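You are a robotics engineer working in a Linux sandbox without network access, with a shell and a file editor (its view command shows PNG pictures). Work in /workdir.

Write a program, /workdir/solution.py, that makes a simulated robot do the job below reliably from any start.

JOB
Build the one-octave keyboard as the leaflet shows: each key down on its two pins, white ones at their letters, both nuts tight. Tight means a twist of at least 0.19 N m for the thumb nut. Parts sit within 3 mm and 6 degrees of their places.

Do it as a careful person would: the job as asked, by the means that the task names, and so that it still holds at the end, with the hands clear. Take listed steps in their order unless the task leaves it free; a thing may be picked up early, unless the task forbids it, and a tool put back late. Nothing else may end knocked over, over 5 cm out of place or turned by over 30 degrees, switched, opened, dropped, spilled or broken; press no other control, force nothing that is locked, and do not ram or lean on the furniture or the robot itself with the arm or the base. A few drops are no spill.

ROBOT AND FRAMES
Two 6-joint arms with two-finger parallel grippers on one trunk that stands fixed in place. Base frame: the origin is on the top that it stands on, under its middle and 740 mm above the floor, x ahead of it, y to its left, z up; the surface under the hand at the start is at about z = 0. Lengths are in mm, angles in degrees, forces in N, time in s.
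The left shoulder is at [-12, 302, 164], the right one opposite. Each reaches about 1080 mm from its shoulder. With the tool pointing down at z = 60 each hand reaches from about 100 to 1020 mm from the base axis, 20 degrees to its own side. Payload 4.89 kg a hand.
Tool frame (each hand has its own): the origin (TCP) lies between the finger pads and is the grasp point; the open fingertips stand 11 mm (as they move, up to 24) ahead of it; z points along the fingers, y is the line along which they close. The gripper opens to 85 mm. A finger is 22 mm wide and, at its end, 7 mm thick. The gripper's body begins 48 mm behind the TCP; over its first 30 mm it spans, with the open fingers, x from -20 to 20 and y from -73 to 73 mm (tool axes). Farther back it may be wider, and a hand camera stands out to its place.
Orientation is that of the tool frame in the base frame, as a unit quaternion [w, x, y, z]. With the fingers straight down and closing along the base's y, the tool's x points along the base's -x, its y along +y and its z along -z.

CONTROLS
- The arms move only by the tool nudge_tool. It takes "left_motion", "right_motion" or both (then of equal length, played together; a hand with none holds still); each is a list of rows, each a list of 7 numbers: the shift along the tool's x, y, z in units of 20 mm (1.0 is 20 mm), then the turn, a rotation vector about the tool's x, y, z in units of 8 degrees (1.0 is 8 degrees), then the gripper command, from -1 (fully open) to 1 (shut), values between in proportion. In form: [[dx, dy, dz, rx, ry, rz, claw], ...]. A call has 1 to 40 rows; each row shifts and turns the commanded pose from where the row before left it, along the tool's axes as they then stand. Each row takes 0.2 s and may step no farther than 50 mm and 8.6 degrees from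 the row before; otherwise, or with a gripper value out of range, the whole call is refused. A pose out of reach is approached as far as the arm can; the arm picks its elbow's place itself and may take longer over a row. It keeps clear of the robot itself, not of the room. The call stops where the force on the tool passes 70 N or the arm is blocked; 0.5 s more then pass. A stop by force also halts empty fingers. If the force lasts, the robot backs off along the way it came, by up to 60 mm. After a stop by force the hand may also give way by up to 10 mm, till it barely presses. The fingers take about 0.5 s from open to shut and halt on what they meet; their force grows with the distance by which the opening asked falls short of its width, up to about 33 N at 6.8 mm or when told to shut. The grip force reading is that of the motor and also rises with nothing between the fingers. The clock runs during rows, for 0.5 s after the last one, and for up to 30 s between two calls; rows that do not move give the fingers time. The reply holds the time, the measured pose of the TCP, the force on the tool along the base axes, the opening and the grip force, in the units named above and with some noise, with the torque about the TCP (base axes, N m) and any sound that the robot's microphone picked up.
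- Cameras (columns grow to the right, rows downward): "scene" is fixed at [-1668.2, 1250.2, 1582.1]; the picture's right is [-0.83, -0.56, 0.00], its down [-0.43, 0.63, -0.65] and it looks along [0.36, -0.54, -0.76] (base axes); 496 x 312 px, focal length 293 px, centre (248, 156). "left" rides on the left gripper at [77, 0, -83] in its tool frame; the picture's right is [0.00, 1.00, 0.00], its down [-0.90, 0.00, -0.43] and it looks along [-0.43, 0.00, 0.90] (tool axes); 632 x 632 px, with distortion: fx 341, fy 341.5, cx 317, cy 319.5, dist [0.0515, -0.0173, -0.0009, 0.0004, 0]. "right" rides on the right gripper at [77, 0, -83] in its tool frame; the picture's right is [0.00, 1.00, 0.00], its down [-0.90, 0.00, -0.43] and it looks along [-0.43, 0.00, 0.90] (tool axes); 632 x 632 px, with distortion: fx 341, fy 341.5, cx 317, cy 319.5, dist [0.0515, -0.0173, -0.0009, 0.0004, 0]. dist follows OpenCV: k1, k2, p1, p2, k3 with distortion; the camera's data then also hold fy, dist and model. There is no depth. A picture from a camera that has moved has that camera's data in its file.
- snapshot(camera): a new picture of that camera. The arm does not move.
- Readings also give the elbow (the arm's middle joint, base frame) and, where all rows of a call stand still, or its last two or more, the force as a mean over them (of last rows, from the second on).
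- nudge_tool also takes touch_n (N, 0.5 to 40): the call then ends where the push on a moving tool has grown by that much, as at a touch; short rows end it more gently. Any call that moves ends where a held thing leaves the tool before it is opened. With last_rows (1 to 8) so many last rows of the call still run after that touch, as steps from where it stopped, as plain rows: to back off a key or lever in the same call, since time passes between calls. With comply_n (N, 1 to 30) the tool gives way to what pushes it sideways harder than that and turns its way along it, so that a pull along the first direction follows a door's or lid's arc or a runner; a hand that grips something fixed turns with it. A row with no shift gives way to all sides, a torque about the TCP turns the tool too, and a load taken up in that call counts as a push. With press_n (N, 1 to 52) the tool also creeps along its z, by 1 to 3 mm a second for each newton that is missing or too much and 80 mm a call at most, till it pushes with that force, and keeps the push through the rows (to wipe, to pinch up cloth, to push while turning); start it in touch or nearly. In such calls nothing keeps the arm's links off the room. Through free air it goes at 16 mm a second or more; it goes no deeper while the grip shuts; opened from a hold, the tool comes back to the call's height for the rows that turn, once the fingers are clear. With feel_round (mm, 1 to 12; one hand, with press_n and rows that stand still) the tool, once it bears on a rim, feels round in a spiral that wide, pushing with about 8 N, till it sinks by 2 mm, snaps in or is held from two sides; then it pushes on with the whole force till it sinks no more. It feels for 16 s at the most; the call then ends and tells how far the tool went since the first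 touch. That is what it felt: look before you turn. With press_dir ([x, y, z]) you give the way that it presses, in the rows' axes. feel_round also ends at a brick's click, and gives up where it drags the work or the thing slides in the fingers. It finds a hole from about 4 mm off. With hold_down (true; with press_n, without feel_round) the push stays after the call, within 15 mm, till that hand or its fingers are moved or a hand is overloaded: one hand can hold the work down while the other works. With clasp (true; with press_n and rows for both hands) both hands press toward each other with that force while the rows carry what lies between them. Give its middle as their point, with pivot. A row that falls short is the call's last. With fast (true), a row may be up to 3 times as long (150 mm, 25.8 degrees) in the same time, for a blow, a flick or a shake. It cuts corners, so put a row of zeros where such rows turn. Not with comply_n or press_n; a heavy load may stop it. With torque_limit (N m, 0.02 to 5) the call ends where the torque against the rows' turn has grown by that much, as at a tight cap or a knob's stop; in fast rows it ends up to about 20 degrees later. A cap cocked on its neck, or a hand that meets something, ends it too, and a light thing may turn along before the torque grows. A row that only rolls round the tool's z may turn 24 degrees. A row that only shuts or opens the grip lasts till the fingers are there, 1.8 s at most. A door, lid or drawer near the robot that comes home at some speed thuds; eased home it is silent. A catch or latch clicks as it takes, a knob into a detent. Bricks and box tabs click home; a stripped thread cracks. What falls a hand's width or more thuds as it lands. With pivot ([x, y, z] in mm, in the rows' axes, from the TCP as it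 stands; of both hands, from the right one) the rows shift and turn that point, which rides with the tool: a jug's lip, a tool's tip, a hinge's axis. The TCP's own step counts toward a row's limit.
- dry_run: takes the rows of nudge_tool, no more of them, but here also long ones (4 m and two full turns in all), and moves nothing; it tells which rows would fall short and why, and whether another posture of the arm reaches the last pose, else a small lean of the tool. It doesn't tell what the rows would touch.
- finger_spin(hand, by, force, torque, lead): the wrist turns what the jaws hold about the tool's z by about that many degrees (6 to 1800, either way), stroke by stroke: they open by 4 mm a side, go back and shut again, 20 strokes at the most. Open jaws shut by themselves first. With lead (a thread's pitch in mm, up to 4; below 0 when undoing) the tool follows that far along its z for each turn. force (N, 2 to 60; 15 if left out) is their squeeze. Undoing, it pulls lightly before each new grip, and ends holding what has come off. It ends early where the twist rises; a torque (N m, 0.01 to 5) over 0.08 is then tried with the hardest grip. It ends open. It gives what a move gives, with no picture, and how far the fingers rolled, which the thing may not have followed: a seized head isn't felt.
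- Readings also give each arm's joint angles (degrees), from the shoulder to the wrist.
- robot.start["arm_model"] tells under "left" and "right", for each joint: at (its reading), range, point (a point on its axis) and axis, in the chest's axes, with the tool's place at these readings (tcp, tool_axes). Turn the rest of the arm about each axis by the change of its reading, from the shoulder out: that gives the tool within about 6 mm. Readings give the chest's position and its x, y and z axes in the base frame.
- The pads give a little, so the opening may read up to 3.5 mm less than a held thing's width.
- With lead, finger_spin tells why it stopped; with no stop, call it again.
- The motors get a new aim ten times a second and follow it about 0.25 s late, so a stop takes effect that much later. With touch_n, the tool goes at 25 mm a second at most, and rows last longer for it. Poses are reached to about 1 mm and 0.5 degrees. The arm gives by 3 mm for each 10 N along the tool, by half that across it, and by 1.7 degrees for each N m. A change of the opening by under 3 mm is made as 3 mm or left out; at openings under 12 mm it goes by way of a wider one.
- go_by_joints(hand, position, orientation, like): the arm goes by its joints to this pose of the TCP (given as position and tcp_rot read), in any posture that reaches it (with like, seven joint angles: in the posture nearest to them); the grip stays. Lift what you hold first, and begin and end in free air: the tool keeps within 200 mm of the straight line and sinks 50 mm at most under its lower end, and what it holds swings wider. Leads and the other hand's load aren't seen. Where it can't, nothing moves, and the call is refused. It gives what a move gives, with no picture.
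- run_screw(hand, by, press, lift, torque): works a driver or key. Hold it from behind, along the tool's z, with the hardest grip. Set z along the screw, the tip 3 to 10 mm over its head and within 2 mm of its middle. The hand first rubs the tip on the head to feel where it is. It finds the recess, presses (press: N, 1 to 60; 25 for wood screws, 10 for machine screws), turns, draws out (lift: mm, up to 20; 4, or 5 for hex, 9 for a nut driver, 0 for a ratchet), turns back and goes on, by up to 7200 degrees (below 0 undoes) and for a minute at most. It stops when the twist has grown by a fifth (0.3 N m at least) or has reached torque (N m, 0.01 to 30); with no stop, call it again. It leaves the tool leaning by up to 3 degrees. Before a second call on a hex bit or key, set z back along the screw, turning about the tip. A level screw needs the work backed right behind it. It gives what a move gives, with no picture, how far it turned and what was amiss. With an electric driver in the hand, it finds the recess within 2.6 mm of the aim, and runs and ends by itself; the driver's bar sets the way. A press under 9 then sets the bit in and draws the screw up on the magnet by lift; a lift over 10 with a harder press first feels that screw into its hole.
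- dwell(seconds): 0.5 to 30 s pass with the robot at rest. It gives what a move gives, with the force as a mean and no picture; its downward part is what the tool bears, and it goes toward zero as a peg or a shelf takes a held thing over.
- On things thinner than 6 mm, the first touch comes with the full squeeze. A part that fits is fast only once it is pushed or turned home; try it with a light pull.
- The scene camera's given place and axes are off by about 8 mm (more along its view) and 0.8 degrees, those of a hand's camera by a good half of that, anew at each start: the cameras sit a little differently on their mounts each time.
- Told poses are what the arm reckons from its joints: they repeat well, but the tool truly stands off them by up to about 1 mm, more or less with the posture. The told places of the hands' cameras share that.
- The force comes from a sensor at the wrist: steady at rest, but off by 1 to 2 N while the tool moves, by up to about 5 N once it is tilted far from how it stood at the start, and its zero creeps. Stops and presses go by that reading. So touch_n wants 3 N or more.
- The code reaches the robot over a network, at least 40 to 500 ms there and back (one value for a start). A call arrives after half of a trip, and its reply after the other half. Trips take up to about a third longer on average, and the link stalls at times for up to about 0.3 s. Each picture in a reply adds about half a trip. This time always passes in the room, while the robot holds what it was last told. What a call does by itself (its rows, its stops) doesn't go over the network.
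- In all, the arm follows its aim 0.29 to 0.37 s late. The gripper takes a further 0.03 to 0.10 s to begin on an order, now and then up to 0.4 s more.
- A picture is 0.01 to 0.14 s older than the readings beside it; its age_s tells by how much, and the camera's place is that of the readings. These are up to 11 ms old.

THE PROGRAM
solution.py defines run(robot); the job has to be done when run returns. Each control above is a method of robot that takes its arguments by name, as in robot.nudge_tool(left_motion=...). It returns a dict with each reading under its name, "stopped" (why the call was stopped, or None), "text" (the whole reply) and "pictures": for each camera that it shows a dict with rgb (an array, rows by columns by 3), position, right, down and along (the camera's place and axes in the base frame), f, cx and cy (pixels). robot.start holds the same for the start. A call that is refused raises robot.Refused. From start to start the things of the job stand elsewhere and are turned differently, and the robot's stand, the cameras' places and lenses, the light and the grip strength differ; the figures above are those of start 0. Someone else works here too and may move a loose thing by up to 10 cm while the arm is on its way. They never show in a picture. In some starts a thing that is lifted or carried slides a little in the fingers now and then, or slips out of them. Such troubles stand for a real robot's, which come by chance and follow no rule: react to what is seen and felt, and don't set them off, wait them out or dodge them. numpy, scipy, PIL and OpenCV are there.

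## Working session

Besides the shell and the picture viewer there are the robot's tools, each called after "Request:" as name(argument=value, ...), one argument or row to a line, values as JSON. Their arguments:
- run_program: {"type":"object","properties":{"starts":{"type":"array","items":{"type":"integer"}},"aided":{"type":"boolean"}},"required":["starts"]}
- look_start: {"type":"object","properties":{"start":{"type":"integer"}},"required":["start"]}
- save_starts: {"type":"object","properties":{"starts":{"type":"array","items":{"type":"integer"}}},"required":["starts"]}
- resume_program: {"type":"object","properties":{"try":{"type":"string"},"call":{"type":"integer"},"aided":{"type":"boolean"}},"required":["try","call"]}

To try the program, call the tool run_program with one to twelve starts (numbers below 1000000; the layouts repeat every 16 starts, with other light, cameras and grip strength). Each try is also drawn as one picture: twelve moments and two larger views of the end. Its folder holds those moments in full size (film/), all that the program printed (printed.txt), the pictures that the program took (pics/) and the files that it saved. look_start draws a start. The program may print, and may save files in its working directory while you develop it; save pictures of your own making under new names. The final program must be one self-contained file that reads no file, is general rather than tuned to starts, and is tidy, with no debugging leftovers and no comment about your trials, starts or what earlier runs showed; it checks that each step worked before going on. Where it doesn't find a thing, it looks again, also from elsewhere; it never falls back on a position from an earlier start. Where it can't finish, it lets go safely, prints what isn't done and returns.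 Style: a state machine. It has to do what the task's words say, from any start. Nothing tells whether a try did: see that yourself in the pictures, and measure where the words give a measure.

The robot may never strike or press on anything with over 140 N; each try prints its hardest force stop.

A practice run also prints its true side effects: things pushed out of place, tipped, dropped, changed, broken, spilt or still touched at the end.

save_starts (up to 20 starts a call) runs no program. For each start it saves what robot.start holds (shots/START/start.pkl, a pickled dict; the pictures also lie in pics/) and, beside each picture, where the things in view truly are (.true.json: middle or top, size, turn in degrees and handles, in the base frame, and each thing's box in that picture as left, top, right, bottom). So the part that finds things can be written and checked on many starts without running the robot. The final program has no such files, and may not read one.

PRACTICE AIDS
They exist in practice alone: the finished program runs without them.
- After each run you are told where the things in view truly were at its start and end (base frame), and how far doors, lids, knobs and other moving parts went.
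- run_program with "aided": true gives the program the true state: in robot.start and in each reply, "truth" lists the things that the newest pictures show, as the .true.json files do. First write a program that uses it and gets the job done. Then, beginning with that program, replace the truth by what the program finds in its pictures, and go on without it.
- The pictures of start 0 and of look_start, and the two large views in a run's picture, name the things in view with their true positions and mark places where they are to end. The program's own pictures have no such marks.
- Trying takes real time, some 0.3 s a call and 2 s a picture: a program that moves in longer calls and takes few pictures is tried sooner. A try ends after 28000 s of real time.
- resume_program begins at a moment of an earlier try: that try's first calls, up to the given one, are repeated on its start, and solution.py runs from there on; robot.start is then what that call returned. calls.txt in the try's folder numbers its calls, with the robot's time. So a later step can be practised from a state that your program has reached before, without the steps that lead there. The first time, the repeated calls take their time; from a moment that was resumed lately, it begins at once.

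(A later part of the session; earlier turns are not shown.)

```bash
cd /workdir; cat src/a_base.py src/b_shapes.py
```

```text
"""Builds the one-octave keyboard in the leaflet's order.

Lengths are in mm, angles in degrees, poses are 4 x 4 matrices in the base frame.
Parts are found by fitting the edges of their shapes to the hand cameras' pictures.
"""
import itertools
from contextlib import suppress
from functools import lru_cache

import cv2
import numpy as np
from scipy.spatial.transform import Rotation

# ---------------------------------------------------------------- poses

inv = np.linalg.inv
norm = np.linalg.norm


def pose(x=0.0, y=0.0, z=0.0, yaw=0.0, pitch=0.0, roll=0.0):
    (cy, cp, cr), (sy, sp, sr) = (f(np.radians([yaw, pitch, roll])) for f in (np.cos, np.sin))
    return np.array([[cy * cp, cy * sp * sr - sy * cr, cy * sp * cr + sy * sr, x],
                     [sy * cp, sy * sp * sr + cy * cr, sy * sp * cr - cy * sr, y],
                     [-sp, cp * sr, cp * cr, z],
                     [0.0, 0.0, 0.0, 1.0]])


def from_step(step):
    """The pose for six numbers: a shift and a rotation vector."""
    result = pose(*step[:3])
    result[:3, :3] = cv2.Rodrigues(np.radians(np.asarray(step[3:], float)))[0]
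    return result


def to_step(matrix):
    return np.r_[matrix[:3, 3], Rotation.from_matrix(matrix[:3, :3]).as_rotvec(degrees=True)]


def apply(matrix, points):
    return np.asarray(points) @ matrix[:3, :3].T + matrix[:3, 3]


def wrap(angle):
    return (angle + 180.0) % 360.0 - 180.0


def yaw_of(matrix):
    return np.degrees(np.arctan2(-matrix[0, 1], matrix[1, 1]))


def apart(a, b):
    return norm(a[:3, 3] - b[:3, 3])


DOWN = pose(pitch=180.0)

# ---------------------------------------------------------------- shapes
# A shape's x runs along its length (a key's toward its tail), its origin lies on its underside.
# An edge's tone weighs the logarithms of red, green and blue so that its inside comes out higher.

ANY, PALE, WHITER = (0, 0, 0), (0, 0, 1), (-1, 0, 1)
GREEN, RED, DARK = (-1, 1, 0), (1, -1, 0), (-1, 0, 0)


def edge_point(x, y, z, outward, tone, foot=None, flare=0.0):
    """A point on an edge of a level face: its place, the foot of the wall under it, two normals and its tone."""
    foot = (x + flare * outward[0], y + flare * outward[1], z if foot is None else foot)
    return (x, y, z), foot, (*outward, 0), (0, 0, 1), tone


def line(start, end, z, *look):
    """Edge points with the inside on their left."""
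    length = norm(np.subtract(end, start))
    dx, dy = np.subtract(end, start) / length
    return np.array([edge_point(x, y, z, (dy, -dx), *look) for x, y in np.linspace(start, end, 2 + max(4, int(length / 5)))[1:-1]])


def ring(x, y, z, radius, *look):
    angles = np.linspace(0, 2 * np.pi, max(12, int(2 * radius)), endpoint=False)
    return np.array([edge_point(x + radius * c, y + radius * s, z, (c, s), *look) for c, s in zip(np.cos(angles), np.sin(angles))])


def sides(x0, x1, y0, y1, *look):
    return [line((x0, y0), (x1, y0), *look), line((x1, y1), (x0, y1), *look)]


def ends(x0, x1, y0, y1, *look):
    return [line((x0, y1), (x0, y0), *look), line((x1, y0), (x1, y1), *look)]


def outline(*args):
    return sides(*args) + ends(*args)


def placed_edges(edges, place):
    return [np.hstack([apply(place, edge[:, :2]), edge[:, 2:4] @ place[:3, :3].T, edge[:, 4:]]) for edge in edges]


def placed_boxes(boxes, place):
    """Boxes after a move that turns them by right angles."""
    corners = apply(place, boxes.reshape(-1, 3, 2).transpose(0, 2, 1))
    return np.sort(corners, axis=1).transpose(0, 2, 1).reshape(-1, 6)


def box_gaps(boxes, points):
    """The distances of points from some boxes, below zero inside them."""
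    beyond = np.maximum(boxes[:, ::2] - points[:, None], points[:, None] - boxes[:, 1::2])
    return (norm(beyond.clip(0), axis=2) + beyond.max(2).clip(max=0)).min(1)


class Shape:
    """Boxes (x0, x1, y0, y1, z0, z1) that fill a thing, the edges that it shows, and the dark spots on its top."""

    def __init__(self, kind, boxes, edges, spots=(), width=0.0, height=0.0, tones=(), marks=()):
        self.kind, self.boxes, self.edges, self.spots = kind, np.array(boxes, float), edges, np.array(spots, float)
        self.width, self.height = width, height     # where the fingers take it
        self.tones, self.marks = tones, marks     # of its boxes; round marks (roll, middle, radius) on all its faces
        self.opening = round(width + (13 if kind == "nut" else 9))
        self.roll, self.turn = 0, np.eye(4)     # how it lies, and the move from upright to that
        self.points, self.feet, self.outward, self.face, self.tone = np.vstack(edges).transpose(1, 0, 2)
        self.edge = np.repeat(np.arange(len(edges)), [len(edge) for edge in edges])
        self.crosswise = abs(self.outward[:, 0]) > 0.6
        self.low, self.high = self.boxes[:, ::2].min(0), self.boxes[:, 1::2].max(0)
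        self.middle = (self.low + self.high) / 2
        self.hull = np.array([(x, y, z) for x0, x1, y0, y1, z0, z1 in self.boxes
                              for x in np.linspace(x0, x1, 2 + int((x1 - x0) / 25))
                              for y in (y0, y1) for z in (z0, z1)])


NOTES = tuple("CDEFGAB")
KEYS = (*NOTES, "sharp")
HEAD_Y = {note: (3 - i) * 23.5 for i, note in enumerate(NOTES)}
TAIL_Y = dict(zip(NOTES, (75.2, 47.0, 18.8, 5.04, -21.82, -48.68, -75.54)))
SHARP_Y = (61.1, 32.9, -8.39, -35.25, -62.11)
DISC_HUE = dict(zip(NOTES, (0, 27, 52, 140, 215, 275, 330)))
DISC_X, WHITE_PIN_X, SHARP_PIN_X, STUD_X, STUD_Y, PEG_X = -118.0, -110.0, -68.0, 30.0, 100.0, 105.0
PRESS_AT = {**{note: (-115, 95) for note in NOTES}, "sharp": (-60, 95),
            "felt rail": (-75, 75), "stop rail": (-75, 75), "nut": (0,)}
BOARD_Z, KEY_Z, PIN_Z, POST_Z, STUD_Z, PEG_Z, RAIL_Z = 16.0, 30.0, 56.0, 52.0, 77.0, 36.0, 66.0
LEAFLET_X = 500.0     # the leaflet leans away from here


def key_tail(half):
    return sides(0, 125, -half, half, 16, PALE) + [line((125, -half), (125, half), 16, PALE), ring(0, 0, 16, 2.35, DARK)]


def key_marks(half, front_hole):
    """A key's holes and the lead weights in its tail."""
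    return ([(0, (0, 0, 16), 2.35), (180, (0, 0, 0), 2.35), (180, (*front_hole, 0), 2.35)]
            + [(roll, (x, y, 8), 4.4) for x in (92.5, 110.5) for roll, y in ((90, half), (270, -half))])


def white_key(note):
    half, head = 6.45 if note in "CDE" else 6.1, HEAD_Y[note] - TAIL_Y[note]
    right, left = head - 11.15, head + 11.15
    return Shape(
        note, [(-85, 125, -half, half, 0, 16), (-137, -85, right, left, 0, 16),
               (-85, -10, -half, half, 16, 18), (-137, -85, right, left, 16, 18)],
        sides(-137, -85, right, left, 18, PALE) + sides(-85, -10, -half, half, 18, PALE) + key_tail(half)
        + [line((-10, -half), (-10, half), 18, WHITER), line((-137, left), (-137, right), 18, PALE)],
        [(0, 0, 16)], 2 * half, 16, (ANY, ANY, WHITER, WHITER), key_marks(half, (WHITE_PIN_X, head)))


def sharp_key():
    return Shape(
        "sharp", [(-82, 125, -5.85, 5.85, 0, 16), (-79, -10, -4.8, 4.8, 16, 28.7)],
        sides(-79, -10, -4.6, 4.6, 28.7, DARK, 16, 0.9) + key_tail(5.85)
        + [line((-10, -4.3), (-10, 4.3), 28.7, DARK, 16), line((-78.7, 4.3), (-78.7, -4.3), 28.7, ANY)],
        [(0, 0, 16)], 11.7, 16, (ANY, DARK), key_marks(5.85, (SHARP_PIN_X, 0)))


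def any_key():
    """A key of which only the tail has been seen."""
    return Shape("key", [(-83, 125, -6.1, 6.1, 0, 16)], key_tail(6.1), [(0, 0, 16)])


def felt_rail():
    return Shape(
        "felt rail", [(-106, 106, -9, 9, 0, 11), (-86, 86, -9, 9, 11, 14)],
        outline(-86, 86, -8.85, 8.85, 13.5, GREEN) + ends(-106, 106, -9, 9, 11, PALE)
        + [ring(x, 0, 11, 3.6, DARK) for x in (-96, 96)],
        [(96, 0, 11)], 18.0, 14, (ANY, GREEN), [(roll, (x, 0, z), 3.6) for x in (-96, 96) for roll, z in ((0, 11), (180, 0))])


def stop_rail():
    return Shape(
        "stop rail", [(-114, 114, -11, 11, 0, 14)],
        outline(-114, 114, -11, 11, 14, RED, 0) + [ring(x, 0, 14, 3.65, DARK) for x in (-100, 100)],
        [(100, 0, 14)], 22.0, 14, (RED,), [(roll, (x, 0, z), 3.65) for x in (-100, 100) for roll, z in ((0, 14), (180, 0))])


def thumb_nut():
    return Shape("nut", [(-12, 12, -12, 12, 0, 13)],
                 np.array_split(ring(0, 0, 13, 12.7, ANY), 4) + [ring(0, 0, 13, 3.1, DARK)], [(0, 0, 13)], 25.1, 13)


def key_frame():
    pins = [(WHITE_PIN_X, y) for y in HEAD_Y.values()] + [(SHARP_PIN_X, y) for y in SHARP_Y]
    boxes = [(-164.3, 134, -117.3, 117.3, 0, BOARD_Z), (-2.6, 2.6, -87.6, 87.6, BOARD_Z, KEY_Z),
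             (-1.8, 1.8, -78, 78, KEY_Z, PIN_Z)] + [(x - 1.8, x + 1.8, y - 1.8, y + 1.8, 20, 38) for x, y in pins]
    edges = outline(*boxes[0][:4], BOARD_Z, ANY, 0) + outline(*boxes[1][:4], KEY_Z, PALE, BOARD_Z)
    edges += [ring(-151, y, BOARD_Z, 8, ANY) for y in HEAD_Y.values()]
    edges += [ring(x, y, 19.6, 6.05, GREEN, BOARD_Z) for x, y in pins]
    for side in (-1, 1):
        post = (14.1, 45.9, *sorted((88.3 * side, 114 * side)))
        edges += outline(*post, POST_Z, ANY)
        boxes += [(*post, BOARD_Z, POST_Z),
                  (STUD_X - 3, STUD_X + 3, STUD_Y * side - 3, STUD_Y * side + 3, POST_Z, STUD_Z),
                  (PEG_X - 3, PEG_X + 3, 96 * side - 3, 96 * side + 3, BOARD_Z, PEG_Z)]
    return Shape("frame", boxes, edges, [(*pins[i], 20) for i in (1, 5, 9)])


SHAPES = {shape.kind: shape for shape in (*map(white_key, NOTES), any_key(), sharp_key(), felt_rail(), stop_rail(),
                                          thumb_nut(), key_frame())}


def assembly(seats):
    """The shape of the frame with the parts of these seats on it."""
    boxes, edges = list(SHAPES["frame"].boxes), list(SHAPES["frame"].edges)
    for seat in seats:
        boxes += list(placed_boxes(seat.shape.boxes, seat.pose))
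        edges += placed_edges(seat.shape.edges, seat.pose)
    return Shape("frame", boxes, edges)


@lru_cache(maxsize=None)
def all_round(kind):
    """The shape of a key or rail with the edges of all four of its long faces."""
    shape, edges = SHAPES[kind], []
    for roll in (0, 90, 180, 270):
        turn = pose(roll=roll)
        boxes = placed_boxes(shape.boxes, turn)
        face = [ring(*apply(turn, middle), radius, DARK) for at, middle, radius in shape.marks if at == roll]
        for (x0, x1, y0, y1, bottom, top), tone in zip(boxes, shape.tones):
            alike = boxes[[other == tone for other in shape.tones]]
            for edge in outline(x0, x1, y0, y1, top, tone, bottom if tone == RED else top):
                step = edge[:, 2] - (0, 0, 0.5)
                shown = (box_gaps(alike, edge[:, 0] + step) > 0) & (box_gaps(boxes, edge[:, 0] - step) > 0)
                face += [edge[shown]] if shown.any() else []
        edges += placed_edges(face, inv(turn))
    return Shape(kind, shape.boxes, edges)


@lru_cache(maxsize=None)
def rolled(kind, roll):
    """The shape of a key or rail that has rolled about its length by a multiple of 90 degrees."""
    upright = SHAPES[kind]
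    if roll == 0:
        return upright
    width, height = (upright.width, upright.height)[::1 if roll == 180 else -1]
    turn = pose(z=height / 2, roll=roll) @ pose(z=-upright.height / 2)
    shape = Shape(kind, placed_boxes(upright.boxes, turn), placed_edges(all_round(kind).edges, turn), (), width, height)
    shape.roll, shape.turn = roll, turn
    return shape


class Thing:
    def __init__(self, shape, place, aloft=False):
        self.shape, self.pose = shape, place
        self.aloft = aloft     # off the table, so that what lies behind it may be paler than it

    @property
    def kind(self):
        return self.shape.kind

    @property
    def middle(self):
        return apply(self.pose, self.shape.middle)

    @property
    def astray(self):
        """Whether it lies otherwise than upright on the table."""
        return self.shape.roll != 0 or self.pose[2, 3] > 0.5 or self.pose[2, 2] < 0.9999

    def gaps(self, points):
        return box_gaps(self.shape.boxes, apply(inv(self.pose), points))


def fingertip(opening):
    """How far the fingertips stand ahead of the TCP."""
    return np.sqrt(57.5 ** 2 - (opening / 2 - 5.5) ** 2) - 33.0


@lru_cache(maxsize=None)
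def finger_slices(opening):
    """Cross sections of the finger on the tool's +y side, four corners each, from its tip up."""
    half, tip = opening / 2, fingertip(opening)
    slices = [(tip, 11, half, half + 7.5), (tip - 18, 11, half, half + 9), (tip - 37, 12, half, half + 17),
              (tip - 42, 19, half + 1, half + 22), (tip - 51, 20, half + 2, half + 32),
              (-48, 12, 10, max(52, half + 32)), (-48.1, 11, 0, max(52, half + 32)), (-66, 30, 0, max(63, half + 32))]
    return np.array([[(x, y, z) for x in (-wide, wide) for y in (inner, outer)] for z, wide, inner, outer in slices])
```

```bash
cd /workdir; cat src/c_vision.py
```

```text
# ---------------------------------------------------------------- vision

# How freely a fit may shift and turn a thing.
ON_TABLE = (30, 30, 0.01, 0.01, 0.01, 10)
NUDGED = (2, 2, 1, 0.3, 0.3, 0.5)
IN_HAND = (2, 1.5, 0.01, 0.01, 0.01, 0.3)
SLIDING = (2, 1.5, 2, 0.01, 2, 0.3)
SEATED = (1.5, 1.5, 8, 1, 4, 1)
FREE = (10, 10, 10, 10, 5, 5)


def sample(image, pixels):
    flat = np.asarray(pixels, np.float32).reshape(-1, pixels.shape[-2], 2)
    values = cv2.remap(image, flat, None, cv2.INTER_LINEAR, borderMode=cv2.BORDER_REPLICATE)
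    return values.reshape(pixels.shape[:-1] + image.shape[2:])


class View:
    """A hand camera's picture, freed of distortion. The mount corrects the camera's told place."""

    def __init__(self, picture, tool, opening, mount):
        self.lens = np.array([[picture["f"], 0, picture["cx"]],
                              [0, picture.get("fy", picture["f"]), picture["cy"]], [0, 0, 1.0]])
        raw = np.asarray(picture["rgb"], np.float32)
        size = raw.shape[1::-1]
        maps = cv2.initUndistortRectifyMap(self.lens, np.array(picture.get("dist", [0] * 5), float), None,
                                           self.lens, size, cv2.CV_32FC1)
        self.rgb = cv2.GaussianBlur(cv2.remap(raw, *maps, cv2.INTER_CUBIC), (0, 0), 0.6).clip(0, 255)
        self.log = np.log(self.rgb + 10)
        self.told = pose(*picture["position"])
        self.told[:3, :3] = Rotation.from_matrix(np.c_[picture["right"], picture["down"], picture["along"]]).as_matrix()
        self.tool, self.mount = tool, mount
        covered = cv2.remap(np.zeros(raw.shape[:2], np.uint8), *maps, cv2.INTER_NEAREST, borderValue=1)
        slices = finger_slices(round(opening))
        for side, pair in itertools.product((1, -1), zip(slices, slices[1:])):
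            pixels = self.project(apply(tool, np.vstack(pair) * (1, side, 1)))
            cv2.fillConvexPoly(covered, cv2.convexHull(pixels.round().astype(np.int32)), 1)
        self.free = 1.0 - cv2.dilate(covered, np.ones((7, 7))).astype(np.float32)
        self.free[[0, -1]] = self.free[:, [0, -1]] = 0

    @property
    def camera(self):
        return self.told @ self.mount

    def project(self, points):
        local = apply(inv(self.camera), points)
        return local[..., :2] / np.maximum(local[..., 2:], 1.0) * self.lens.diagonal()[:2] + self.lens[:2, 2]

    def on_level(self, pixels, z):
        """The points at height z that these pixels show."""
        camera = self.camera
        rays = np.c_[pixels, np.ones(len(pixels))] @ (camera[:3, :3] @ inv(self.lens)).T
        return camera[:3, 3] + rays * ((z - camera[2, 3]) / np.minimum(rays[:, 2], -0.05))[:, None]

    def shows(self, points, things=()):
        """Which points are in the picture, with neither the fingers nor these things before them."""
        seen = sample(self.free, self.project(points)) > 0.99
        for thing in things:
            to_thing = inv(thing.pose)
            eye = apply(to_thing, self.camera[:3, 3])
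            rays = apply(to_thing, points) - eye + 1e-9
            cuts = (thing.shape.boxes.reshape(-1, 3, 2) - eye[:, None]) / rays[:, None, :, None]
            enter, leave = cuts.min(3).max(2), cuts.max(3).min(2)
            seen &= ~((enter < leave) & (enter < 1 - 2.0 / norm(rays, axis=1, keepdims=True))).any(1)
        return seen


class Match:
    """Where a picture has edges within reach (pixels) of those of a thing."""

    def __init__(self, view, thing, others, reach):
        shape, self.view = thing.shape, view
        eye = apply(inv(thing.pose), view.camera[:3, 3])
        top, foot = (((p - eye) * shape.outward).sum(1) / ((eye - p) * shape.face).sum(1) for p in (shape.points, shape.feet))
        points = np.where((foot > top)[:, None], shape.feet, shape.points)
        facing = ((eye - points) * shape.face).sum(1) > 0.25 * norm(eye - points, axis=1)
        seen = facing & view.shows(apply(thing.pose, points + 0.8 * shape.outward), [thing, *others])
        self.points, self.edge, self.crosswise = points[seen], shape.edge[seen], shape.crosswise[seen]
        self.share = seen.sum() / max(facing.sum(), 1)
        if not seen.any():
            self.found, self.offset = np.zeros(0, bool), np.zeros(0)
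            return
        tangent, tone = np.cross(shape.face, shape.outward)[seen], shape.tone[seen]
        if thing.aloft:
            tone = tone * (tone != PALE).any(1, keepdims=True)
        pixels = view.project(apply(thing.pose, self.points))
        along = view.project(apply(thing.pose, self.points + 0.1 * tangent)) - pixels
        along /= norm(along, axis=1, keepdims=True)
        self.normal = np.c_[-along[:, 1], along[:, 0]]
        steps = np.arange(-reach - 2, reach + 2.01, 0.5)
        across = pixels[:, None] + self.normal[:, None] * steps[:, None]
        colours = sum(sample(view.rgb, across + k * along[:, None]) for k in (-0.8, 0, 0.8)) / 3
        inner, outer, steps = colours[:, :-4], colours[:, 4:], steps[2:-2]
        change = np.log((inner + 10) / (outer + 10))
        signed = (change * tone[:, None]).sum(2)
        right_way = np.where(tone.any(1)[:, None], signed, norm(change, axis=2) / 2) > 0.04
        strength = norm(inner - outer, axis=2) * right_way * (sample(view.free, across[:, 2:-2]) > 0.5)
        best = np.argmax(strength * np.exp(-0.7 * (steps / reach) ** 2), axis=1)
        peak = strength[np.arange(len(best)), best]
        weight = (strength - 0.6 * peak[:, None]).clip(0) * (abs(steps - steps[best, None]) <= 1.5)
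        self.offset = (weight * steps).sum(1) / np.maximum(weight.sum(1), 1e-6)
        self.pixels = pixels + self.normal * self.offset[:, None]
        self.found = peak > 6

    def equations(self, place):
        """The misfits in pixels, and how they change with a step of the thing and of the mount."""
        view, points, normal = self.view, self.points[self.found], self.normal[self.found]
        relative = inv(view.camera) @ place
        local = apply(relative, points)
        misfit = ((view.project(apply(place, points)) - self.pixels[self.found]) * normal).sum(1)
        slope = normal * view.lens.diagonal()[:2] / local[:, 2:]
        slope = np.c_[slope, -(slope * local[:, :2]).sum(1) / local[:, 2]]
        turned = slope @ relative[:3, :3]
        return misfit, np.c_[turned, np.radians(np.cross(points, turned)), -slope, -np.radians(np.cross(local, slope))]


def fit(views, thing, others=(), freedom=ON_TABLE, reaches=(6, 4, 2.5, 2), calibrate=False):
    """Moves a thing onto its edges in the views; with calibrate, their camera's mount as well."""
    start, mount = thing.pose, views[0].mount
    prior = np.r_[freedom, (8, 8, 10, 1, 1, 1) if calibrate else np.full(6, 1e-4)] ** -2.0
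    for reach in reaches:
        matches = [m for m in (Match(view, thing, others, reach) for view in views) if m.found.any()]
        for _ in range(4 if matches else 0):
            misfit, slopes = (np.concatenate(part) for part in zip(*(m.equations(thing.pose) for m in matches)))
            weighted = slopes.T / (1 + (misfit / max(0.5, reach / 3)) ** 2) ** 2
            moved = np.r_[to_step(inv(start) @ thing.pose), to_step(mount) * calibrate]
            step = -np.linalg.solve(weighted @ slopes + np.diag(prior), weighted @ misfit + prior * moved)
            thing.pose = thing.pose @ from_step(step[:6])
            if calibrate:
                mount[:] = mount @ from_step(step[6:])
    return support(views, thing, others)


def support(views, thing, others=()):
    """How well a thing's edges, along and across it, show where it is thought to be (0 to 1); their share in view."""
    matches = [Match(view, thing, others, 2.5) for view in views]
    crosswise = np.concatenate([m.crosswise for m in matches])
    hit = np.concatenate([m.found & (abs(m.offset) < 1.3) for m in matches])
    if len(hit) < 6:
        return 0.0, 0.0
    across, along = ((hit[some].sum() + hit.mean()) / (some.sum() + 1) for some in (crosswise, ~crosswise))
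    return np.sqrt(across * along), max(m.share for m in matches)


def dark_spots(view, radius, count):
    """Pixels of round dark spots of about this radius (mm), the plainest first."""
    sigma = max(1.0, 0.75 * radius * view.lens[0, 0] / (view.camera[2, 3] - 15))
    smooth = cv2.GaussianBlur(view.log, (0, 0), sigma)
    xx, yy, xy = (cv2.Sobel(smooth, cv2.CV_32F, *order) / 4 for order in ((2, 0), (0, 2), (1, 1)))
    depth = ((xx + yy) / 2 - np.hypot((xx - yy) / 2, xy)).max(2) * sigma ** 2 * view.free
    rows, columns = np.nonzero((depth > 0.025) & (depth == cv2.dilate(depth, np.ones((7, 7)))))
    return np.c_[columns, rows][np.argsort(-depth[rows, columns])[:count]].astype(float)


def guesses(view, kind, pixels, least):
    """Poses of a kind of thing that put one of its dark spots at a pixel and match the picture, best first."""
    shape = SHAPES[kind]
    keep = np.flatnonzero(shape.tone.any(1) & (shape.tone != DARK).any(1))
    keep = keep[::1 + len(keep) // 70]
    probes = np.vstack([shape.points[keep] + s * 3 * shape.outward[keep] for s in (-1, 1)])
    yaws = np.arange(0, 360, 1.5)
    result = []
    for spot in shape.spots:
        turned = np.array([apply(pose(yaw=yaw), probes - spot) for yaw in yaws])
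        for point in view.on_level(pixels, spot[2]):
            where = view.project(turned + point)
            colour, free = sample(view.log, where), sample(view.free, where)
            change = ((colour[:, :len(keep)] - colour[:, len(keep):]) * shape.tone[keep]).sum(2)
            seen = free[:, :len(keep)] * free[:, len(keep):]
            score = ((change / 0.15).clip(-1, 1) * seen).sum(1) / np.maximum(seen.sum(1), 0.6 * len(keep))
            for turn in (0, 180):
                best = np.argmax(score * (abs(wrap(yaws - yaws[score.argmax()] - turn)) < 5))
                if score[best] > least:
                    result.append((score[best], pose(*point, yaws[best]) @ pose(*-spot)))
    return [place for _, place in sorted(result, key=lambda pair: -pair[0])]


def colours(view, place, rows):
    """The logarithms of the colours at these points of a thing; not numbers where they are hidden."""
    points = apply(place, rows[:, 0])
    seen = view.shows(points)
    return sample(view.log, view.project(points))[seen] if seen.mean() > 0.25 else np.full((1, 3), np.nan)


def looks_like_nut(view, place):
    top, around = (colours(view, place, ring(0, 0, 13, radius, ANY)) for radius in (8, 19))
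    return top[:, 0].std() < 0.12 and norm(np.median(top, 0) - np.median(around, 0)) > 0.1


def kind_of_key(view, place):
    """The note of the key whose tail has this pose, "sharp", "key" if that can't be seen, None if it is no key."""
    tail, neck, cap = (np.median(colours(view, place, line((x0, 0), (x1, 0), z, ANY)), 0)
                       for x0, x1, z in ((5, 120, 16), (-60, -15, 18), (-60, -15, 27)))
    if cap[0] < tail[0] - 1.0 and neck[0] < tail[0] - 1.0:
        return "sharp"
    if min(neck @ (1, 0, -1), cap @ (1, 0, -1)) > tail @ (1, 0, -1) - 0.05 and cap[0] > tail[0] - 0.5:
        return None
    if not view.shows(apply(place, [(x, y, 18) for x in (-126, -95) for y in (-12, 12)])).all():
        return "key"
    costs = {}
    for note in NOTES:
        disc, ivory = (np.exp(colours(view, place, ring(x, HEAD_Y[note] - TAIL_Y[note], 18, radius, ANY)))
                       for x, radius in ((DISC_X, 6), (DISC_X + 20, 5)))
        hue, saturation, _ = cv2.cvtColor(np.float32([[disc.mean(0) / np.median(ivory, 0)]]), cv2.COLOR_RGB2HSV)[0, 0]
        match = Match(view, Thing(SHAPES[note], place), (), 2.5)
        head = (match.found & (abs(match.offset) < 1.5))[match.edge < 2]
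        if len(head) > 5 and np.log(np.median(ivory, 0)) @ (1, 0, -1) < tail @ (1, 0, -1) - 0.05 and saturation > 0.08:
            costs[note] = abs(wrap(hue - DISC_HUE[note])) / 25 + 2.5 * (1 - head.mean())
    if costs and min(costs.values()) < 2.0:
        return min(costs, key=costs.get)
    return "sharp" if support([view], Thing(SHAPES["sharp"], place))[0] > 0.75 and cap[0] < tail[0] else "key"


def find_frame(view):
    """The key frame as one picture shows it, and how well."""
    best, best_quality = None, 0.0
    for place in guesses(view, "frame", dark_spots(view, 5, 25), 0.4)[:14]:
        frame = Thing(SHAPES["frame"], place)
        quality, share = fit([view], frame, freedom=(30, 30, 8, 1, 1, 10), reaches=(10, 6, 4, 2.5, 2))
        if share > 0.55 and quality > best_quality:
            best, best_quality = Thing(frame.shape, pose(*frame.pose[:2, 3], 0, yaw_of(frame.pose))), quality
    return best, best_quality


def overlap(a, b):
    """Whether two things claim the same place."""
    return any((two.gaps(apply(one.pose, (one.shape.boxes[:, ::2] + one.shape.boxes[:, 1::2]) / 2)) < 1).any()
               for one, two in ((a, b), (b, a)))


def find_parts(view, others):
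    """The parts that lie upright on the table."""
    pixels = dark_spots(view, 2.8, 60)
    found = []
    for kind in ("key", "felt rail", "stop rail", "nut"):
        if kind == "nut":
            places = [pose(*point[:2]) for point in view.on_level(pixels, 13)]
            places = [place for place in places if looks_like_nut(view, place)]
        else:
            places = guesses(view, kind, pixels, 0.55)
        for place in places[:24]:
            part = Thing(SHAPES[kind], place)
            if fit([view], part, others, reaches=(4, 2.5))[0] < 0.6:
                continue
            if kind == "key":
                part.shape = SHAPES.get(kind_of_key(view, part.pose))
            if part.shape is None or (kind == "nut" and not looks_like_nut(view, part.pose)):
                continue
            quality, share = fit([view], part, others, reaches=(2.5, 2))
            if quality > (0.9 if kind == "nut" else 0.7) and share > 0.45 and part.middle[0] < LEAFLET_X + 80:
                found.append((quality + 0.2 * share - 0.2 * (part.kind == "key"), part))
    parts = []
    for _, part in sorted(found, key=lambda pair: -pair[0]):
        if not any(overlap(part, other) for other in [*parts, *others]):
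            parts.append(part)
    return parts


def merged(view, known, others):
    """The parts on the table after a new picture. A known one stays unless the picture speaks against it."""
    parts = find_parts(view, others)
    for old in known:
        rivals = [new for new in parts if overlap(new, old)]
        quality, share = fit([view], Thing(old.shape, old.pose), others, reaches=(4, 2.5))
        bars = [support([view], new, others)[0] - 0.1 + 0.4 * ((old.kind == "key") - (new.kind == "key")) for new in rivals]
        if quality > max([0.45, *bars]) or (share < 0.6 and not rivals):
            parts = [new for new in parts if new not in rivals] + [old]
    return parts


def lies_flat(views, part, others):
    """Whether the views agree that a part lies upright on the table."""
    free = Thing(part.shape, part.pose)
    quality, _ = fit(views, free, others, FREE)
    return quality > 0.7 and abs(free.middle[2] - part.middle[2]) < 2.5 and free.pose[2, 2] > 0.995


def quick_scores(views, shape, places):
    """How well a shape's edges across it and along it show in the views, for many poses at once."""
    keep = np.concatenate([some[::1 + len(some) // 70] for some in map(np.flatnonzero, (shape.crosswise, ~shape.crosswise))])
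    points, outward, face, tone = (np.float32(rows[keep]) for rows in (shape.points, shape.outward, shape.face, shape.tone))
    sorts, scores = np.float32([shape.crosswise[keep], ~shape.crosswise[keep]]).T, []
    for batch in np.array_split(np.float32(places), 1 + len(places) // 1000):
        turns = batch[:, :3, :3].transpose(0, 2, 1)
        inner, outer = ((points + side * 2.2 * outward) @ turns + batch[:, None, :3, 3] for side in (-1, 1))
        total = count = 0
        for view in views:
            rays = np.float32(view.camera[:3, 3]) - inner
            facing = np.einsum("ijk,ijk->ij", rays, face @ turns) > 0.25 * norm(rays[:, :1], axis=2)
            pixels = view.project(inner), view.project(outer)
            change = sample(view.log, pixels[0]) - sample(view.log, pixels[1])
            change = np.where(tone.any(1), np.einsum("ijk,jk->ij", change, tone), abs(change) @ np.float32([0.3] * 3) - 0.05)
            seen = facing * sample(view.free, pixels[0]) * sample(view.free, pixels[1])
            total, count = total + ((change / 0.15).clip(-0.3, 1) * seen) @ sorts, count + (0.7 * seen + 0.3 * facing) @ sorts
        scores.append(total / (count + 1))
    return np.concatenate(scores)


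def distinct(places, scores, count):
    """The best poses, leaving out those close to a better one."""
    chosen = []
    for place in places[np.argsort(-scores.sum(1))[:100 * count]]:
        if len(chosen) < count and all(apart(place, other) > 7 or norm(place[:3, :3] - other[:3, :3]) > 0.5 for other in chosen):
            chosen.append(place)
    return chosen


def find_near(views, thing, others, xs, ys, yaws):
    """Moves a thing to where it shows best, among these shifts and turns. Returns how well it does."""
    places = thing.pose @ np.array([pose(x, y, 0, yaw) for x in xs for y in ys for yaw in yaws])
    found = [Thing(thing.shape, place) for place in [thing.pose, *distinct(places, quick_scores(views, thing.shape, places), 5)]]
    qualities = [fit(views, candidate, others, reaches=(8, 5, 3, 2))[0] for candidate in found]
    thing.pose = found[np.argmax(qualities)].pose
    return max(qualities)


def long_edges(views, others):
    """Long straight edges that the views agree on and that belong to no known thing: poses with x along them."""
    heights, shares = np.arange(2.0, 112, 2), np.linspace(0.05, 0.95, 10)[:, None]
    first, second = np.nonzero(abs(heights - heights[:, None]) < 70)
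    found = []
    for view in views:
        grey = (view.log @ np.float32([0, 25, 25]) - 100).clip(0, 255).astype(np.uint8)
        segments = cv2.createLineSegmentDetector().detect(grey)[0].reshape(-1, 2, 2)
        segments = segments[(sample(view.free, segments[:, :1] * (1 - shares) + segments[:, 1:] * shares) > 0.5).mean(1) > 0.75]
        for segment in sorted(segments, key=lambda ends: -norm(ends[1] - ends[0]))[:60]:
            starts, stops = np.array([view.on_level(segment, z) for z in heights]).transpose(1, 0, 2)
            points = np.float32(starts[first, None] * (1 - shares) + stops[second, None] * shares)
            way = points[:, -1] - points[:, 0]
            length = norm(way, axis=1)
            if length[0] < 40 or points[0, :, 0].min() > LEAFLET_X + 20:
                continue
            across = 1.6 * np.float32([-way[0, 1], way[0, 0], 0]) / length[0]
            flanks = [np.concatenate([sample(v.log, v.project(points + side * across)) for side in (-1, 1)], 2)
                      for v in views]
            flanks = np.array(flanks).reshape(len(views), *points.shape[:2], 2, 3)
            contrast = (flanks[..., 0, :] - flanks[..., 1, :]).mean(3)
            seen = np.array([sample(v.free, v.project(points)) for v in views])
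            strength = ((abs(contrast) / 0.25).clip(0, 1) * seen).sum(2) / (seen.sum(2) + 1)
            unlike = (abs(flanks - flanks[views.index(view)]).mean(4).min(3).clip(0, 0.5) * seen).sum(2) / (seen.sum(2) + 1)
            score = (strength - unlike).mean(0) * (abs(way[:, 2]) < 0.5 * length)
            for _ in range(3):
                best = score.argmax()
                gaps = np.min([points[best, :, 2], *(thing.gaps(points[best]) for thing in others)], 0)
                if np.median(gaps) > 2:
                    x, y, z = way[best] / length[best]
                    found.append((score[best] + min(length[best], 150) / 1000,
                                  pose(*points[best].mean(0), *np.degrees([np.arctan2(y, x), -np.arcsin(z)]))))
                score *= abs(first - first[best]) + abs(second - second[best]) > 5
    lines = []
    for _, place in sorted(found, key=lambda pair: -pair[0]):
        if all(norm(apply(inv(other) @ place, [(-30, 0, 0), (30, 0, 0)])[:, 1:], axis=1).max() > 3 for other in lines):
            lines.append(place)
    return lines


def bar_guesses(views, shape, others):
    """The likeliest poses of a key or rail that lies anyhow."""
    x0, x1, y0, y1, z0, z1 = shape.boxes[0]
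    turns = np.array([pose(0, 0, 0, yaw, 0, roll) @ pose(-(x0 + x1) / 2, -y, -z)
                      for roll in range(0, 360, 12) for yaw in (0, 180) for y in (y0, y1) for z in (z0, z1)])
    places = (np.array([np.eye(4), *long_edges(views, others)[:70]])[:, None] @ turns).reshape(-1, 4, 4)
    middles = places[:, :3] @ (*(shape.boxes[0, ::2] + shape.boxes[0, 1::2]) / 2, 1)
    places = places[np.min([middles[:, 2], *(thing.gaps(middles) for thing in others)], 0) > 3]
    places = places[np.argsort(-quick_scores(views, shape, places)[:, 1])[:300]]
    places = (places[:, None] @ np.array([pose(x) for x in np.arange(-110, 111, 3.0)])).reshape(-1, 4, 4)
    return distinct(places, quick_scores(views, shape, places), 24)


def nut_guesses(views):
    """Poses of a level nut whose hole is a dark spot in the first view, at the height that the other views show."""
    shape, heights, places = SHAPES["nut"], np.arange(6.0, 96, 2), []
    for pixel in dark_spots(views[0], 2.8, 60):
        column = np.array([pose(*views[0].on_level([pixel], z)[0] - (0, 0, 13)) for z in heights])
        places += [place for place in distinct(column, quick_scores(views, shape, column), 2) if looks_like_nut(views[0], place)]
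    return places


def sunk(part, others):
    """How deep a part would be in the table or in other things."""
    hull = apply(part.pose, np.vstack([part.shape.hull, part.shape.hull * (1, 0, 0) + (0, 0, 8)]))
    return -min(hull[:, 2].min(), *(thing.gaps(hull).min() for thing in others))


def as_it_lies(kind, place):
    """The part with this pose, in the shape that has its upper face on top."""
    turns = (0, 90, 180, 270) if kind != "nut" else (0,)
    roll = max(turns, key=lambda roll: (place @ pose(roll=-roll))[2, 2])
    part = Thing(rolled(kind, roll), place @ inv(rolled(kind, roll).turn))
    if kind == "stop rail" and roll == 180:     # it is the same either way up
        part.shape = SHAPES[kind]
    if part.shape.roll == 0 and part.pose[2, 2] > 0.995 and abs(part.middle[2] - part.shape.middle[2]) < 2.5:
        part.pose = pose(*part.middle[:2], 0, yaw_of(part.pose)) @ pose(*-part.shape.middle[:2])
    return part


def find_stray(views, kind, others, hints):
    """A part that lies anyhow among the known things, or None."""
    shape = SHAPES[kind] if kind == "nut" else all_round(kind)
    best, best_score = None, 0.75 if kind == "nut" else 0.55
    for place in [*hints, *(nut_guesses(views) if kind == "nut" else bar_guesses(views, shape, others))]:
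        part = Thing(shape, place)
        quality, share = fit(views, part, others, FREE)
        score = quality - 0.05 * max(0, sunk(part, others) - (6 if kind == "nut" else 2.5)) - 0.3 * (1 - share)
        if score > best_score:
            best, best_score = part, score
    return best and as_it_lies(kind, best.pose)


def find_in_hand(view, held, others=()):
    """Moves a held part to where it is seen between the fingers. Returns how well it shows there."""
    pad = view.tool @ pose(z=14)
    slides = [pose(pitch=pitch) for pitch in (0, -5, 5, -11, 11)] + [pose(x) for x in (-8, 8)]
    slid = [Thing(held.shape, pad @ slide @ inv(pad) @ held.pose, True) for slide in slides]
    quality, _ = fit([view], held, others, IN_HAND, (10, 5, 3))
    for part in slid:
        better, _ = fit([view], part, others, SLIDING, (10, 7, 5, 3, 2.5))
        if better > quality + 0.09:
            held.pose, quality = part.pose, better
    return quality
```

```bash
cd /workdir; cat src/d_arm.py
```

```text
# ---------------------------------------------------------------- arms

CARRY_Z = 105.0     # hands and loads travel with their lowest point this high, over the studs and nuts
SLIDE_Z = 38.0     # or this high, over the parts on the table, to get out from under the robot's shoulders
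LOOK_OPENING = 30.0
HAND_BODY = np.array([(x, y, z) for x, wide, z in ((100, 30, -62), (100, 30, -115), (-68, 30, -62), (-68, 30, -115),
                                                   (0, 63, -110)) for y in (-wide, wide)])


class Trouble(Exception):
    """A step did not work as meant."""


@lru_cache(maxsize=None)
def hand_points(opening):
    slices = finger_slices(opening)
    finger = np.vstack([a + (b - a) * t for a, b in zip(slices, slices[1:]) for t in (0, 0.33, 0.67)] + [slices[-1]])
    tip = np.vstack([slices[0], (slices[0, ::2] + slices[0, 1::2]) / 2])
    finger = np.vstack([finger, finger[finger[:, 0] > 0] * (0, 1, 1), tip, tip * (0.5, 1, 1), tip[-1:] * (0, 1, 1)])
    return np.vstack([finger, finger * (1, -1, 1), HAND_BODY])


def raised(place, by):
    return pose(z=by) @ place


def rod_gaps(rods, points):
    """The distances of points from some rods with round ends (two points and a radius each)."""
    along, offsets = rods[:, 3:6] - rods[:, :3], points[:, None] - rods[:, :3]
    share = (np.einsum("ijk,jk->ij", offsets, along) / (along * along).sum(1)).clip(0, 1)
    return (norm(offsets - share[..., None] * along, axis=2) - rods[:, 6]).min(1)


def halting(corners):
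    """A path through these poses that halts at each."""
    return [step for before, corner in zip(corners, corners[1:]) if apart(before, corner) > 0.1 for step in (corner, None)]


class Arm:
    def __init__(self, rig, name):
        self.rig, self.name = rig, name
        self.side = 1 if name == "left" else -1
        self.base = np.add(rig.readings["arm_model"][name]["point"][0], rig.readings["chest position"])
        self.mount = np.eye(4)
        self.opening = min(self.width, 85.0)
        self.aim = self.tool     # the commanded pose, as far as it is known
        self.load = None     # the held thing, with its pose in the tool frame

    @property
    def tool(self):
        w, x, y, z = self.rig.readings[self.name + "_tcp_rot"]
        result = pose(*self.rig.readings[self.name + "_position"])
        result[:3, :3] = Rotation.from_quat([x, y, z, w]).as_matrix()
        return result

    @property
    def width(self):
        return self.rig.readings[self.name + "_gripper_width"]

    def posture(self, tool):
        """The links as rods, and the turns of the first and last joints, for a tool pose; None if out of reach."""
        wrist = apply(tool, (0, 0, -242))
        out = (wrist - self.base)[:2]
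        if norm(out) < 150:
            return None
        heading = np.arctan2(out[1], out[0]) + self.side * np.arcsin(134 / norm(out))
        radial, up = np.array([np.cos(heading), np.sin(heading), 0]), np.array([0, 0, 1.0])
        inward = self.side * np.array([radial[1], -radial[0], 0])
        ahead = self.side * np.cross(inward, tool[:3, 2])
        if norm(ahead) < 0.35:     # the wrist would flip
            return None
        ahead /= norm(ahead)
        forearm_end = wrist - 100 * ahead - 127 * inward
        reach = np.array([radial, up]) @ (forearm_end - self.base)
        span = norm(reach)
        if not 145 < span < 800:
            return None
        rise = np.arctan2(reach[1], reach[0]) + np.arccos((425 ** 2 + span ** 2 - 392 ** 2) / (2 * 425 * span))
        elbow = self.base + 425 * (np.cos(rise) * radial + np.sin(rise) * up)
        links = [(self.base - 165 * up, self.base - 150 * up, 75), (self.base - 130 * up, self.base + 15 * up, 65),
                 (self.base, self.base + 145 * inward, 62), (self.base + 138 * inward, elbow + 138 * inward, 46),
                 (elbow + 152 * inward, elbow - 20 * inward, 62), (elbow, forearm_end, 44),
                 (forearm_end - 12 * inward, wrist - 100 * ahead, 54), (wrist - 112 * ahead, wrist, 52),
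                 (wrist, apply(tool, (0, 0, -112)), 48)]
        roll = np.degrees(np.arctan2(np.cross(ahead, tool[:3, 0]) @ tool[:3, 2], -ahead @ tool[:3, 0]))
        return np.array([(*a, *b, radius) for a, b, radius in links]), np.degrees(heading), roll

    def points(self, tool, load=None):
        """Points on the hand and its load."""
        local = hand_points(round(load.shape.width if load else self.opening))
        return apply(tool, np.vstack([local, apply(load.pose, load.shape.hull)]) if load else local)

    def lifted(self, tool, load=None, height=CARRY_Z):
        """This pose, raised till nothing of the hand and its load is below this height."""
        return raised(tool, max(0.0, height - self.points(tool, load)[:, 2].min()))

    @property
    def claw(self):
        return float(np.clip(1 - self.opening / 42.5, -1, 1))

    def row(self, here, there):
        return [*map(float, to_step(inv(here) @ there) / (20, 20, 20, 8, 8, 8)), self.claw]

    def rows(self, path, step):
        """Rows of nudge_tool through the poses of a path; None in it stands for a short halt."""
        rows, here = [], self.aim
        for goal in path:
            if goal is None:
                rows += [self.row(here, here)] * 2
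                continue
            whole = to_step(inv(here) @ goal)
            count = int(max(norm(whole[:3]) / step, norm(whole[3:]) / 8.4)) + 1
            poses = [here @ from_step(whole * i / count) for i in range(count + 1)]
            rows += [self.row(*pair) for pair in zip(poses, poses[1:])]
            here = goal
        return rows

    def nudge(self, rows, **options):
        return self.rig.call("nudge_tool", **{self.name + "_motion": rows}, **options)["stopped"]

    def move(self, *path, step=None, **options):
        """Follows a path. Returns False if a touch that was asked for ended it."""
        rows = self.rows(path, step or (36.0 if self.load else 48.0))
        for first in range(0, len(rows), 40):
            stopped = self.nudge(rows[first:first + 40], **options)
            if stopped or (self.load and not self.holds()):
                log("stopped:", stopped)
                self.aim = self.tool
                if "touch_n" in options and self.holds() == bool(self.load):
                    return False
                raise Trouble(f"the {self.name} arm was stopped or has lost its load")
        goal = [goal for goal in path if goal is not None][-1]
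        miss = to_step(inv(goal) @ self.tool)
        short = norm(miss[:3]) > 6 or norm(miss[3:]) > 3
        self.aim = goal @ from_step(miss * (1 if short else 0.5))
        if short:
            raise Trouble(f"the {self.name} arm fell short")
        return True

    def rub(self, shifts, force, **options):
        """Presses along the tool while it makes these shifts across it."""
        stopped = self.nudge([[x / 20, y / 20, 0, 0, 0, 0, self.claw] for x, y in shifts], press_n=force, **options)
        log("rub", stopped, self.tool[:3, 3], self.rig.readings["text"][-200:] if options else "")
        self.aim = self.tool

    def back_off(self, distance):
        self.move(self.aim @ pose(z=-distance), step=20)

    def settle(self, goal):
        """Comes down onto a pose as closely as the joints allow."""
        for _ in range(3):
            self.move(raised(goal, 5), goal)
            miss = to_step(inv(goal) @ self.tool)
            log("  miss", miss)
            if norm(miss[:2]) < 0.55 and norm(miss[3:]) < 0.3:
                return

    def set_opening(self, opening):
        self.opening = opening
        self.nudge([self.row(self.aim, self.aim)])

    def holds(self):
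        return self.load is not None and -4 < self.width - self.load.shape.width < 3

    def grasp(self, shape, grip):
        self.set_opening(0)
        self.load = Thing(shape, inv(grip))
        log("width", self.width)
        if not self.holds():
            self.let_go()
            raise Trouble("the fingers did not close on the part")

    def let_go(self):
        load, self.load = self.load, None
        self.set_opening(load.shape.opening)

    @property
    def carried(self):
        return Thing(self.load.shape, self.tool @ self.load.pose, aloft=True)

    def see_load(self, view, others):
        """Brings the load's place in the fingers up to date. Returns how well it shows."""
        held = self.carried
        quality = find_in_hand(view, held, others)
        if quality > 0.5:
            self.load.pose = inv(view.tool) @ held.pose
        return quality

    def can_follow(self, path):
        """Asks the robot whether it reaches all of a path."""
        stride = 1 + len(path) // max(1, 38 - sum(goal is None for goal in path))
        poses = [self.aim] + [goal for i, (goal, following) in enumerate(zip(path, [*path[1:], None]))
                              if goal is not None and (following is None or i % stride == 0)]
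        try:
            reply = self.rig.robot.dry_run(**{self.name + "_motion": [self.row(*pair) for pair in zip(poses, poses[1:])]})
        except self.rig.robot.Refused:
            return False
        if "short" in reply["text"]: log("dry", len(poses), reply["text"][:300])
        return "short" not in reply["text"]

    def look(self):
        picture = self.rig.robot.snapshot(camera=self.name)["pictures"][self.name]
        return View(picture, self.tool, self.width, self.mount)


class Rig:
    """The robot with its newest readings, and what keeps its arms clear of the room."""

    MAST = np.array([(0, 0, 0, 5, 0, 30, 42), (-20, 0, 80, -150, 0, 700, 16)], float)

    def __init__(self, robot, things):
        self.robot, self.readings, self.things = robot, robot.start, things
        self.arms = [Arm(self, "right"), Arm(self, "left")]
        # How far the room is known to reach to each side; a wall may stand there.
        self.wall = {arm.side: max(abs(arm.base[1]) + 176, (arm.side * links[:, [1, 4]] + links[:, 6:]).max() + 26)
                     for arm in self.arms for links in [arm.posture(arm.tool)[0]]}

    def call(self, control, **arguments):
        self.readings = getattr(self.robot, control)(**arguments)
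        return self.readings

    def other(self, arm):
        return self.arms[arm is self.arms[0]]

    def make_room(self, things):
        """The room reaches a little beyond the things on the table."""
        for side, thing in itertools.product(self.wall, things):
            self.wall[side] = max(self.wall[side], (side * apply(thing.pose, thing.shape.hull)[:, 1]).max() + 42)

    @staticmethod
    def parking(arm):
        return pose(arm.base[0] + 355, arm.base[1] + 6 * arm.side, 500) @ DOWN

    def gaps(self, arm, tool, load=None, idle=None):
        """Clearances of a tool pose: from what the robot does not heed, from what it does, and from the leaflet."""
        posture, other = arm.posture(tool), self.other(arm)
        if posture is None:
            return -100.0, -100.0, 0.0
        links, _, roll = posture
        points = arm.points(tool, load)
        foreign = np.vstack([self.MAST, other.posture(self.parking(other) if idle is None else idle)[0]])
        near = np.vstack([foreign, links[:4]])
        hand, held = np.split(rod_gaps(near, points), [len(points) - (len(load.shape.hull) if load else 0)])
        axes = np.linspace(links[:, :3], links[:, 3:6], 6, axis=1)
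        robot = min(hand.min() + 5, *((rod_gaps(rods, axes[some].reshape(-1, 3)) - links[some, 6].repeat(6)).min()
                                      for rods, some in ((foreign, slice(3, 6)), (near, slice(6, 9)))))
        walls = min(wall - max((side * points[:, 1]).max(), (side * links[3:, [1, 4]] + links[3:, 6:]).max())
                    for side, wall in self.wall.items())
        table = (links[4:, [2, 5]] - links[4:, 6:]).min() - 40
        leaflet = np.maximum(0.79 * (LEAFLET_X + 0.78 * points[:, 2] - points[:, 0]), points[:, 2] - 270).min()
        return min(walls, table, leaflet + 50, 3 * (174 - abs(roll)), *(held - 6)), robot, leaflet

    def strain(self, arm, tool, load=None, idle=None):
        """Zero for a pose that is well clear, over 1000 for one that must not be taken."""
        room, robot, leaflet = self.gaps(arm, tool, load, idle)
        return (1000 * max(0, 6 - room, -robot) + max(0, 25 - room)
                + 0.2 * max(0, 38 - robot) ** 2 + 0.05 * max(0, 20 - leaflet) ** 2)

    def ascent(self, arm, tool, load=None, idle=None):
        """The corners of the way up to travel height from a pose. Close to the robot it first leads aside."""
        best, least, low = None, np.inf, arm.lifted(tool, load, SLIDE_Z)
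        if apart(arm.lifted(tool, load), tool) < 3:
            return [tool]
        for far, angle in [(0, 0), *itertools.product((35, 70, 110, 160), range(0, 360, 30))]:
            if far > least:
                break
            aside = pose(*pose(yaw=angle)[:3, 0] * far) @ low
            top = arm.lifted(aside, load)
            slide = np.linspace(low, aside, 2 + far // 30)
            cost = far + 3 * max(self.strain(arm, step, load, idle) for step in [*slide, *np.linspace(aside, top, 3)[1:]])
            if cost < least and (far == 0 or all(thing.gaps(arm.points(step, load)).min() > 6
                                                 for thing in self.things() for step in slide)):
                best, least = [tool, low, aside, top] if far else [tool, top], cost
        if least > 3000 + 4 * self.strain(arm, tool, load, idle):
            raise Trouble(f"the {arm.name} arm has no free way up")
        return best

    def routes(self, arm, start, goal, load=None, idle=None):
        """Paths between two poses at travel height, the easiest first."""
        postures = [arm.posture(end) for end in (start, goal)]
        if None in postures:
            return
        yaw = yaw_of(start)
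        turn = sum(postures[1][1:]) - sum(postures[0][1:])
        turn += wrap(yaw_of(goal) - yaw - turn)
        lean, last_lean = (pose(yaw=-yaw_of(end)) @ pose(*-end[:3, 3]) @ end for end in (start, goal))
        tilt = to_step(inv(lean) @ last_lean)
        limit = 1000 + 3 * self.strain(arm, start, load, idle)

        def through(*corners):
            path, strain = [], 0.0
            for a, b in zip(corners, corners[1:]):
                count = int(max(norm(b[:3] - a[:3]) / 45, abs(b[3] - a[3]) * (abs(turn) + norm(tilt)) / 8)) + 1
                for x, y, z, share in np.linspace(a, b, count + 1)[1:]:
                    path.append(pose(x, y, z, yaw + share * turn) @ lean @ from_step(share * tilt))
                    strain += self.strain(arm, path[-1], load, idle) + 1
                    if strain > limit:
                        return np.inf, path
                path.append(None)
            return strain, path

        first, last = np.r_[start[:3, 3], 0], np.r_[goal[:3, 3], 1]
        options = [through(first, last)]
        if options[0][0] < len(options[0][1]) + 10 + 2 * self.strain(arm, goal, load, idle):
            yield options.pop()[1]
        for x, y, (a, b) in itertools.product((340, 410, 270, 480), np.linspace(first[1], last[1], 3),
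                                              ((0, 1), (0, 0), (1, 1), (0.5, 0.5))):
            via = x, y, (first[2] + last[2]) / 2
            options.append(through(first, np.r_[via, a], *([np.r_[via, b]] if a != b else []), last))
        yield from (path for strain, path in sorted(options, key=lambda option: option[0])[:3] if strain < limit)

    def way(self, arm, goal, load=None, idle=None, lead=()):
        """A path to a pose that the robot can follow after a leading one: up to travel height, across, and down."""
        here = [step for step in (arm.aim, *lead) if step is not None][-1]
        up, down = (self.ascent(arm, end, load, idle) for end in (here, goal))
        for route in self.routes(arm, up[-1], down[-1], load, idle):
            path = [*lead, *halting(up), *route, *halting(down[::-1])]
            if arm.can_follow(path):
                return path
        raise Trouble(f"the {arm.name} arm has no free way")

    def reaches(self, arm, *goals):
        """Whether an arm can go to these poses in turn."""
        self.park(self.other(arm))
        path = []
        try:
            for goal in goals:
                path = self.way(arm, goal, arm.load, lead=path)
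        except Trouble:
            return False
        return True

    def park(self, arm):
        spot, idle = self.parking(arm), self.other(arm).tool
        if apart(arm.tool, spot) > 10:
            if arm.tool[0, 3] > 480:     # clear of the leaflet
                arm.move(arm.lifted(arm.aim, arm.load, 300))
            arm.move(*self.way(arm, spot, arm.load, idle))

    def travel(self, arm, goal):
        self.park(self.other(arm))
        arm.move(*self.way(arm, goal, arm.load))

    def look_around(self, x, y, z, offsets=((0, 0),), arms=None):
        """Pictures from some offsets round this place, or round the nearest one that a hand comes to with ease."""
        x, options = np.clip(x, 150, LEAFLET_X - 50), []
        shifts = sorted(itertools.product(range(-100, 151, 25), range(-350, 351, 25)), key=norm)
        for (dx, dy), arm in itertools.product(shifts, arms or self.arms):
            tools = [pose(x + dx + ahead, y + dy + left, z) @ DOWN for ahead, left in offsets]
            cost = 0.5 * np.hypot(dx, dy) + 0.05 * norm((x, y, z) - arm.base) + 0.04 * apart(arm.tool, tools[0])
            if len(options) < 20 or cost < options[-1][0]:
                options.append((cost + max(self.strain(arm, tool) for tool in tools), arm, tools))
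                options = sorted(options, key=lambda option: option[0])[:20]
        for _, arm, tools in options:
            if self.reaches(arm, *tools):
                arm.opening, views = LOOK_OPENING, []
                for tool in tools:
                    self.travel(arm, tool)
                    views.append(arm.look())
                return views
        raise Trouble("no hand can look there")
```

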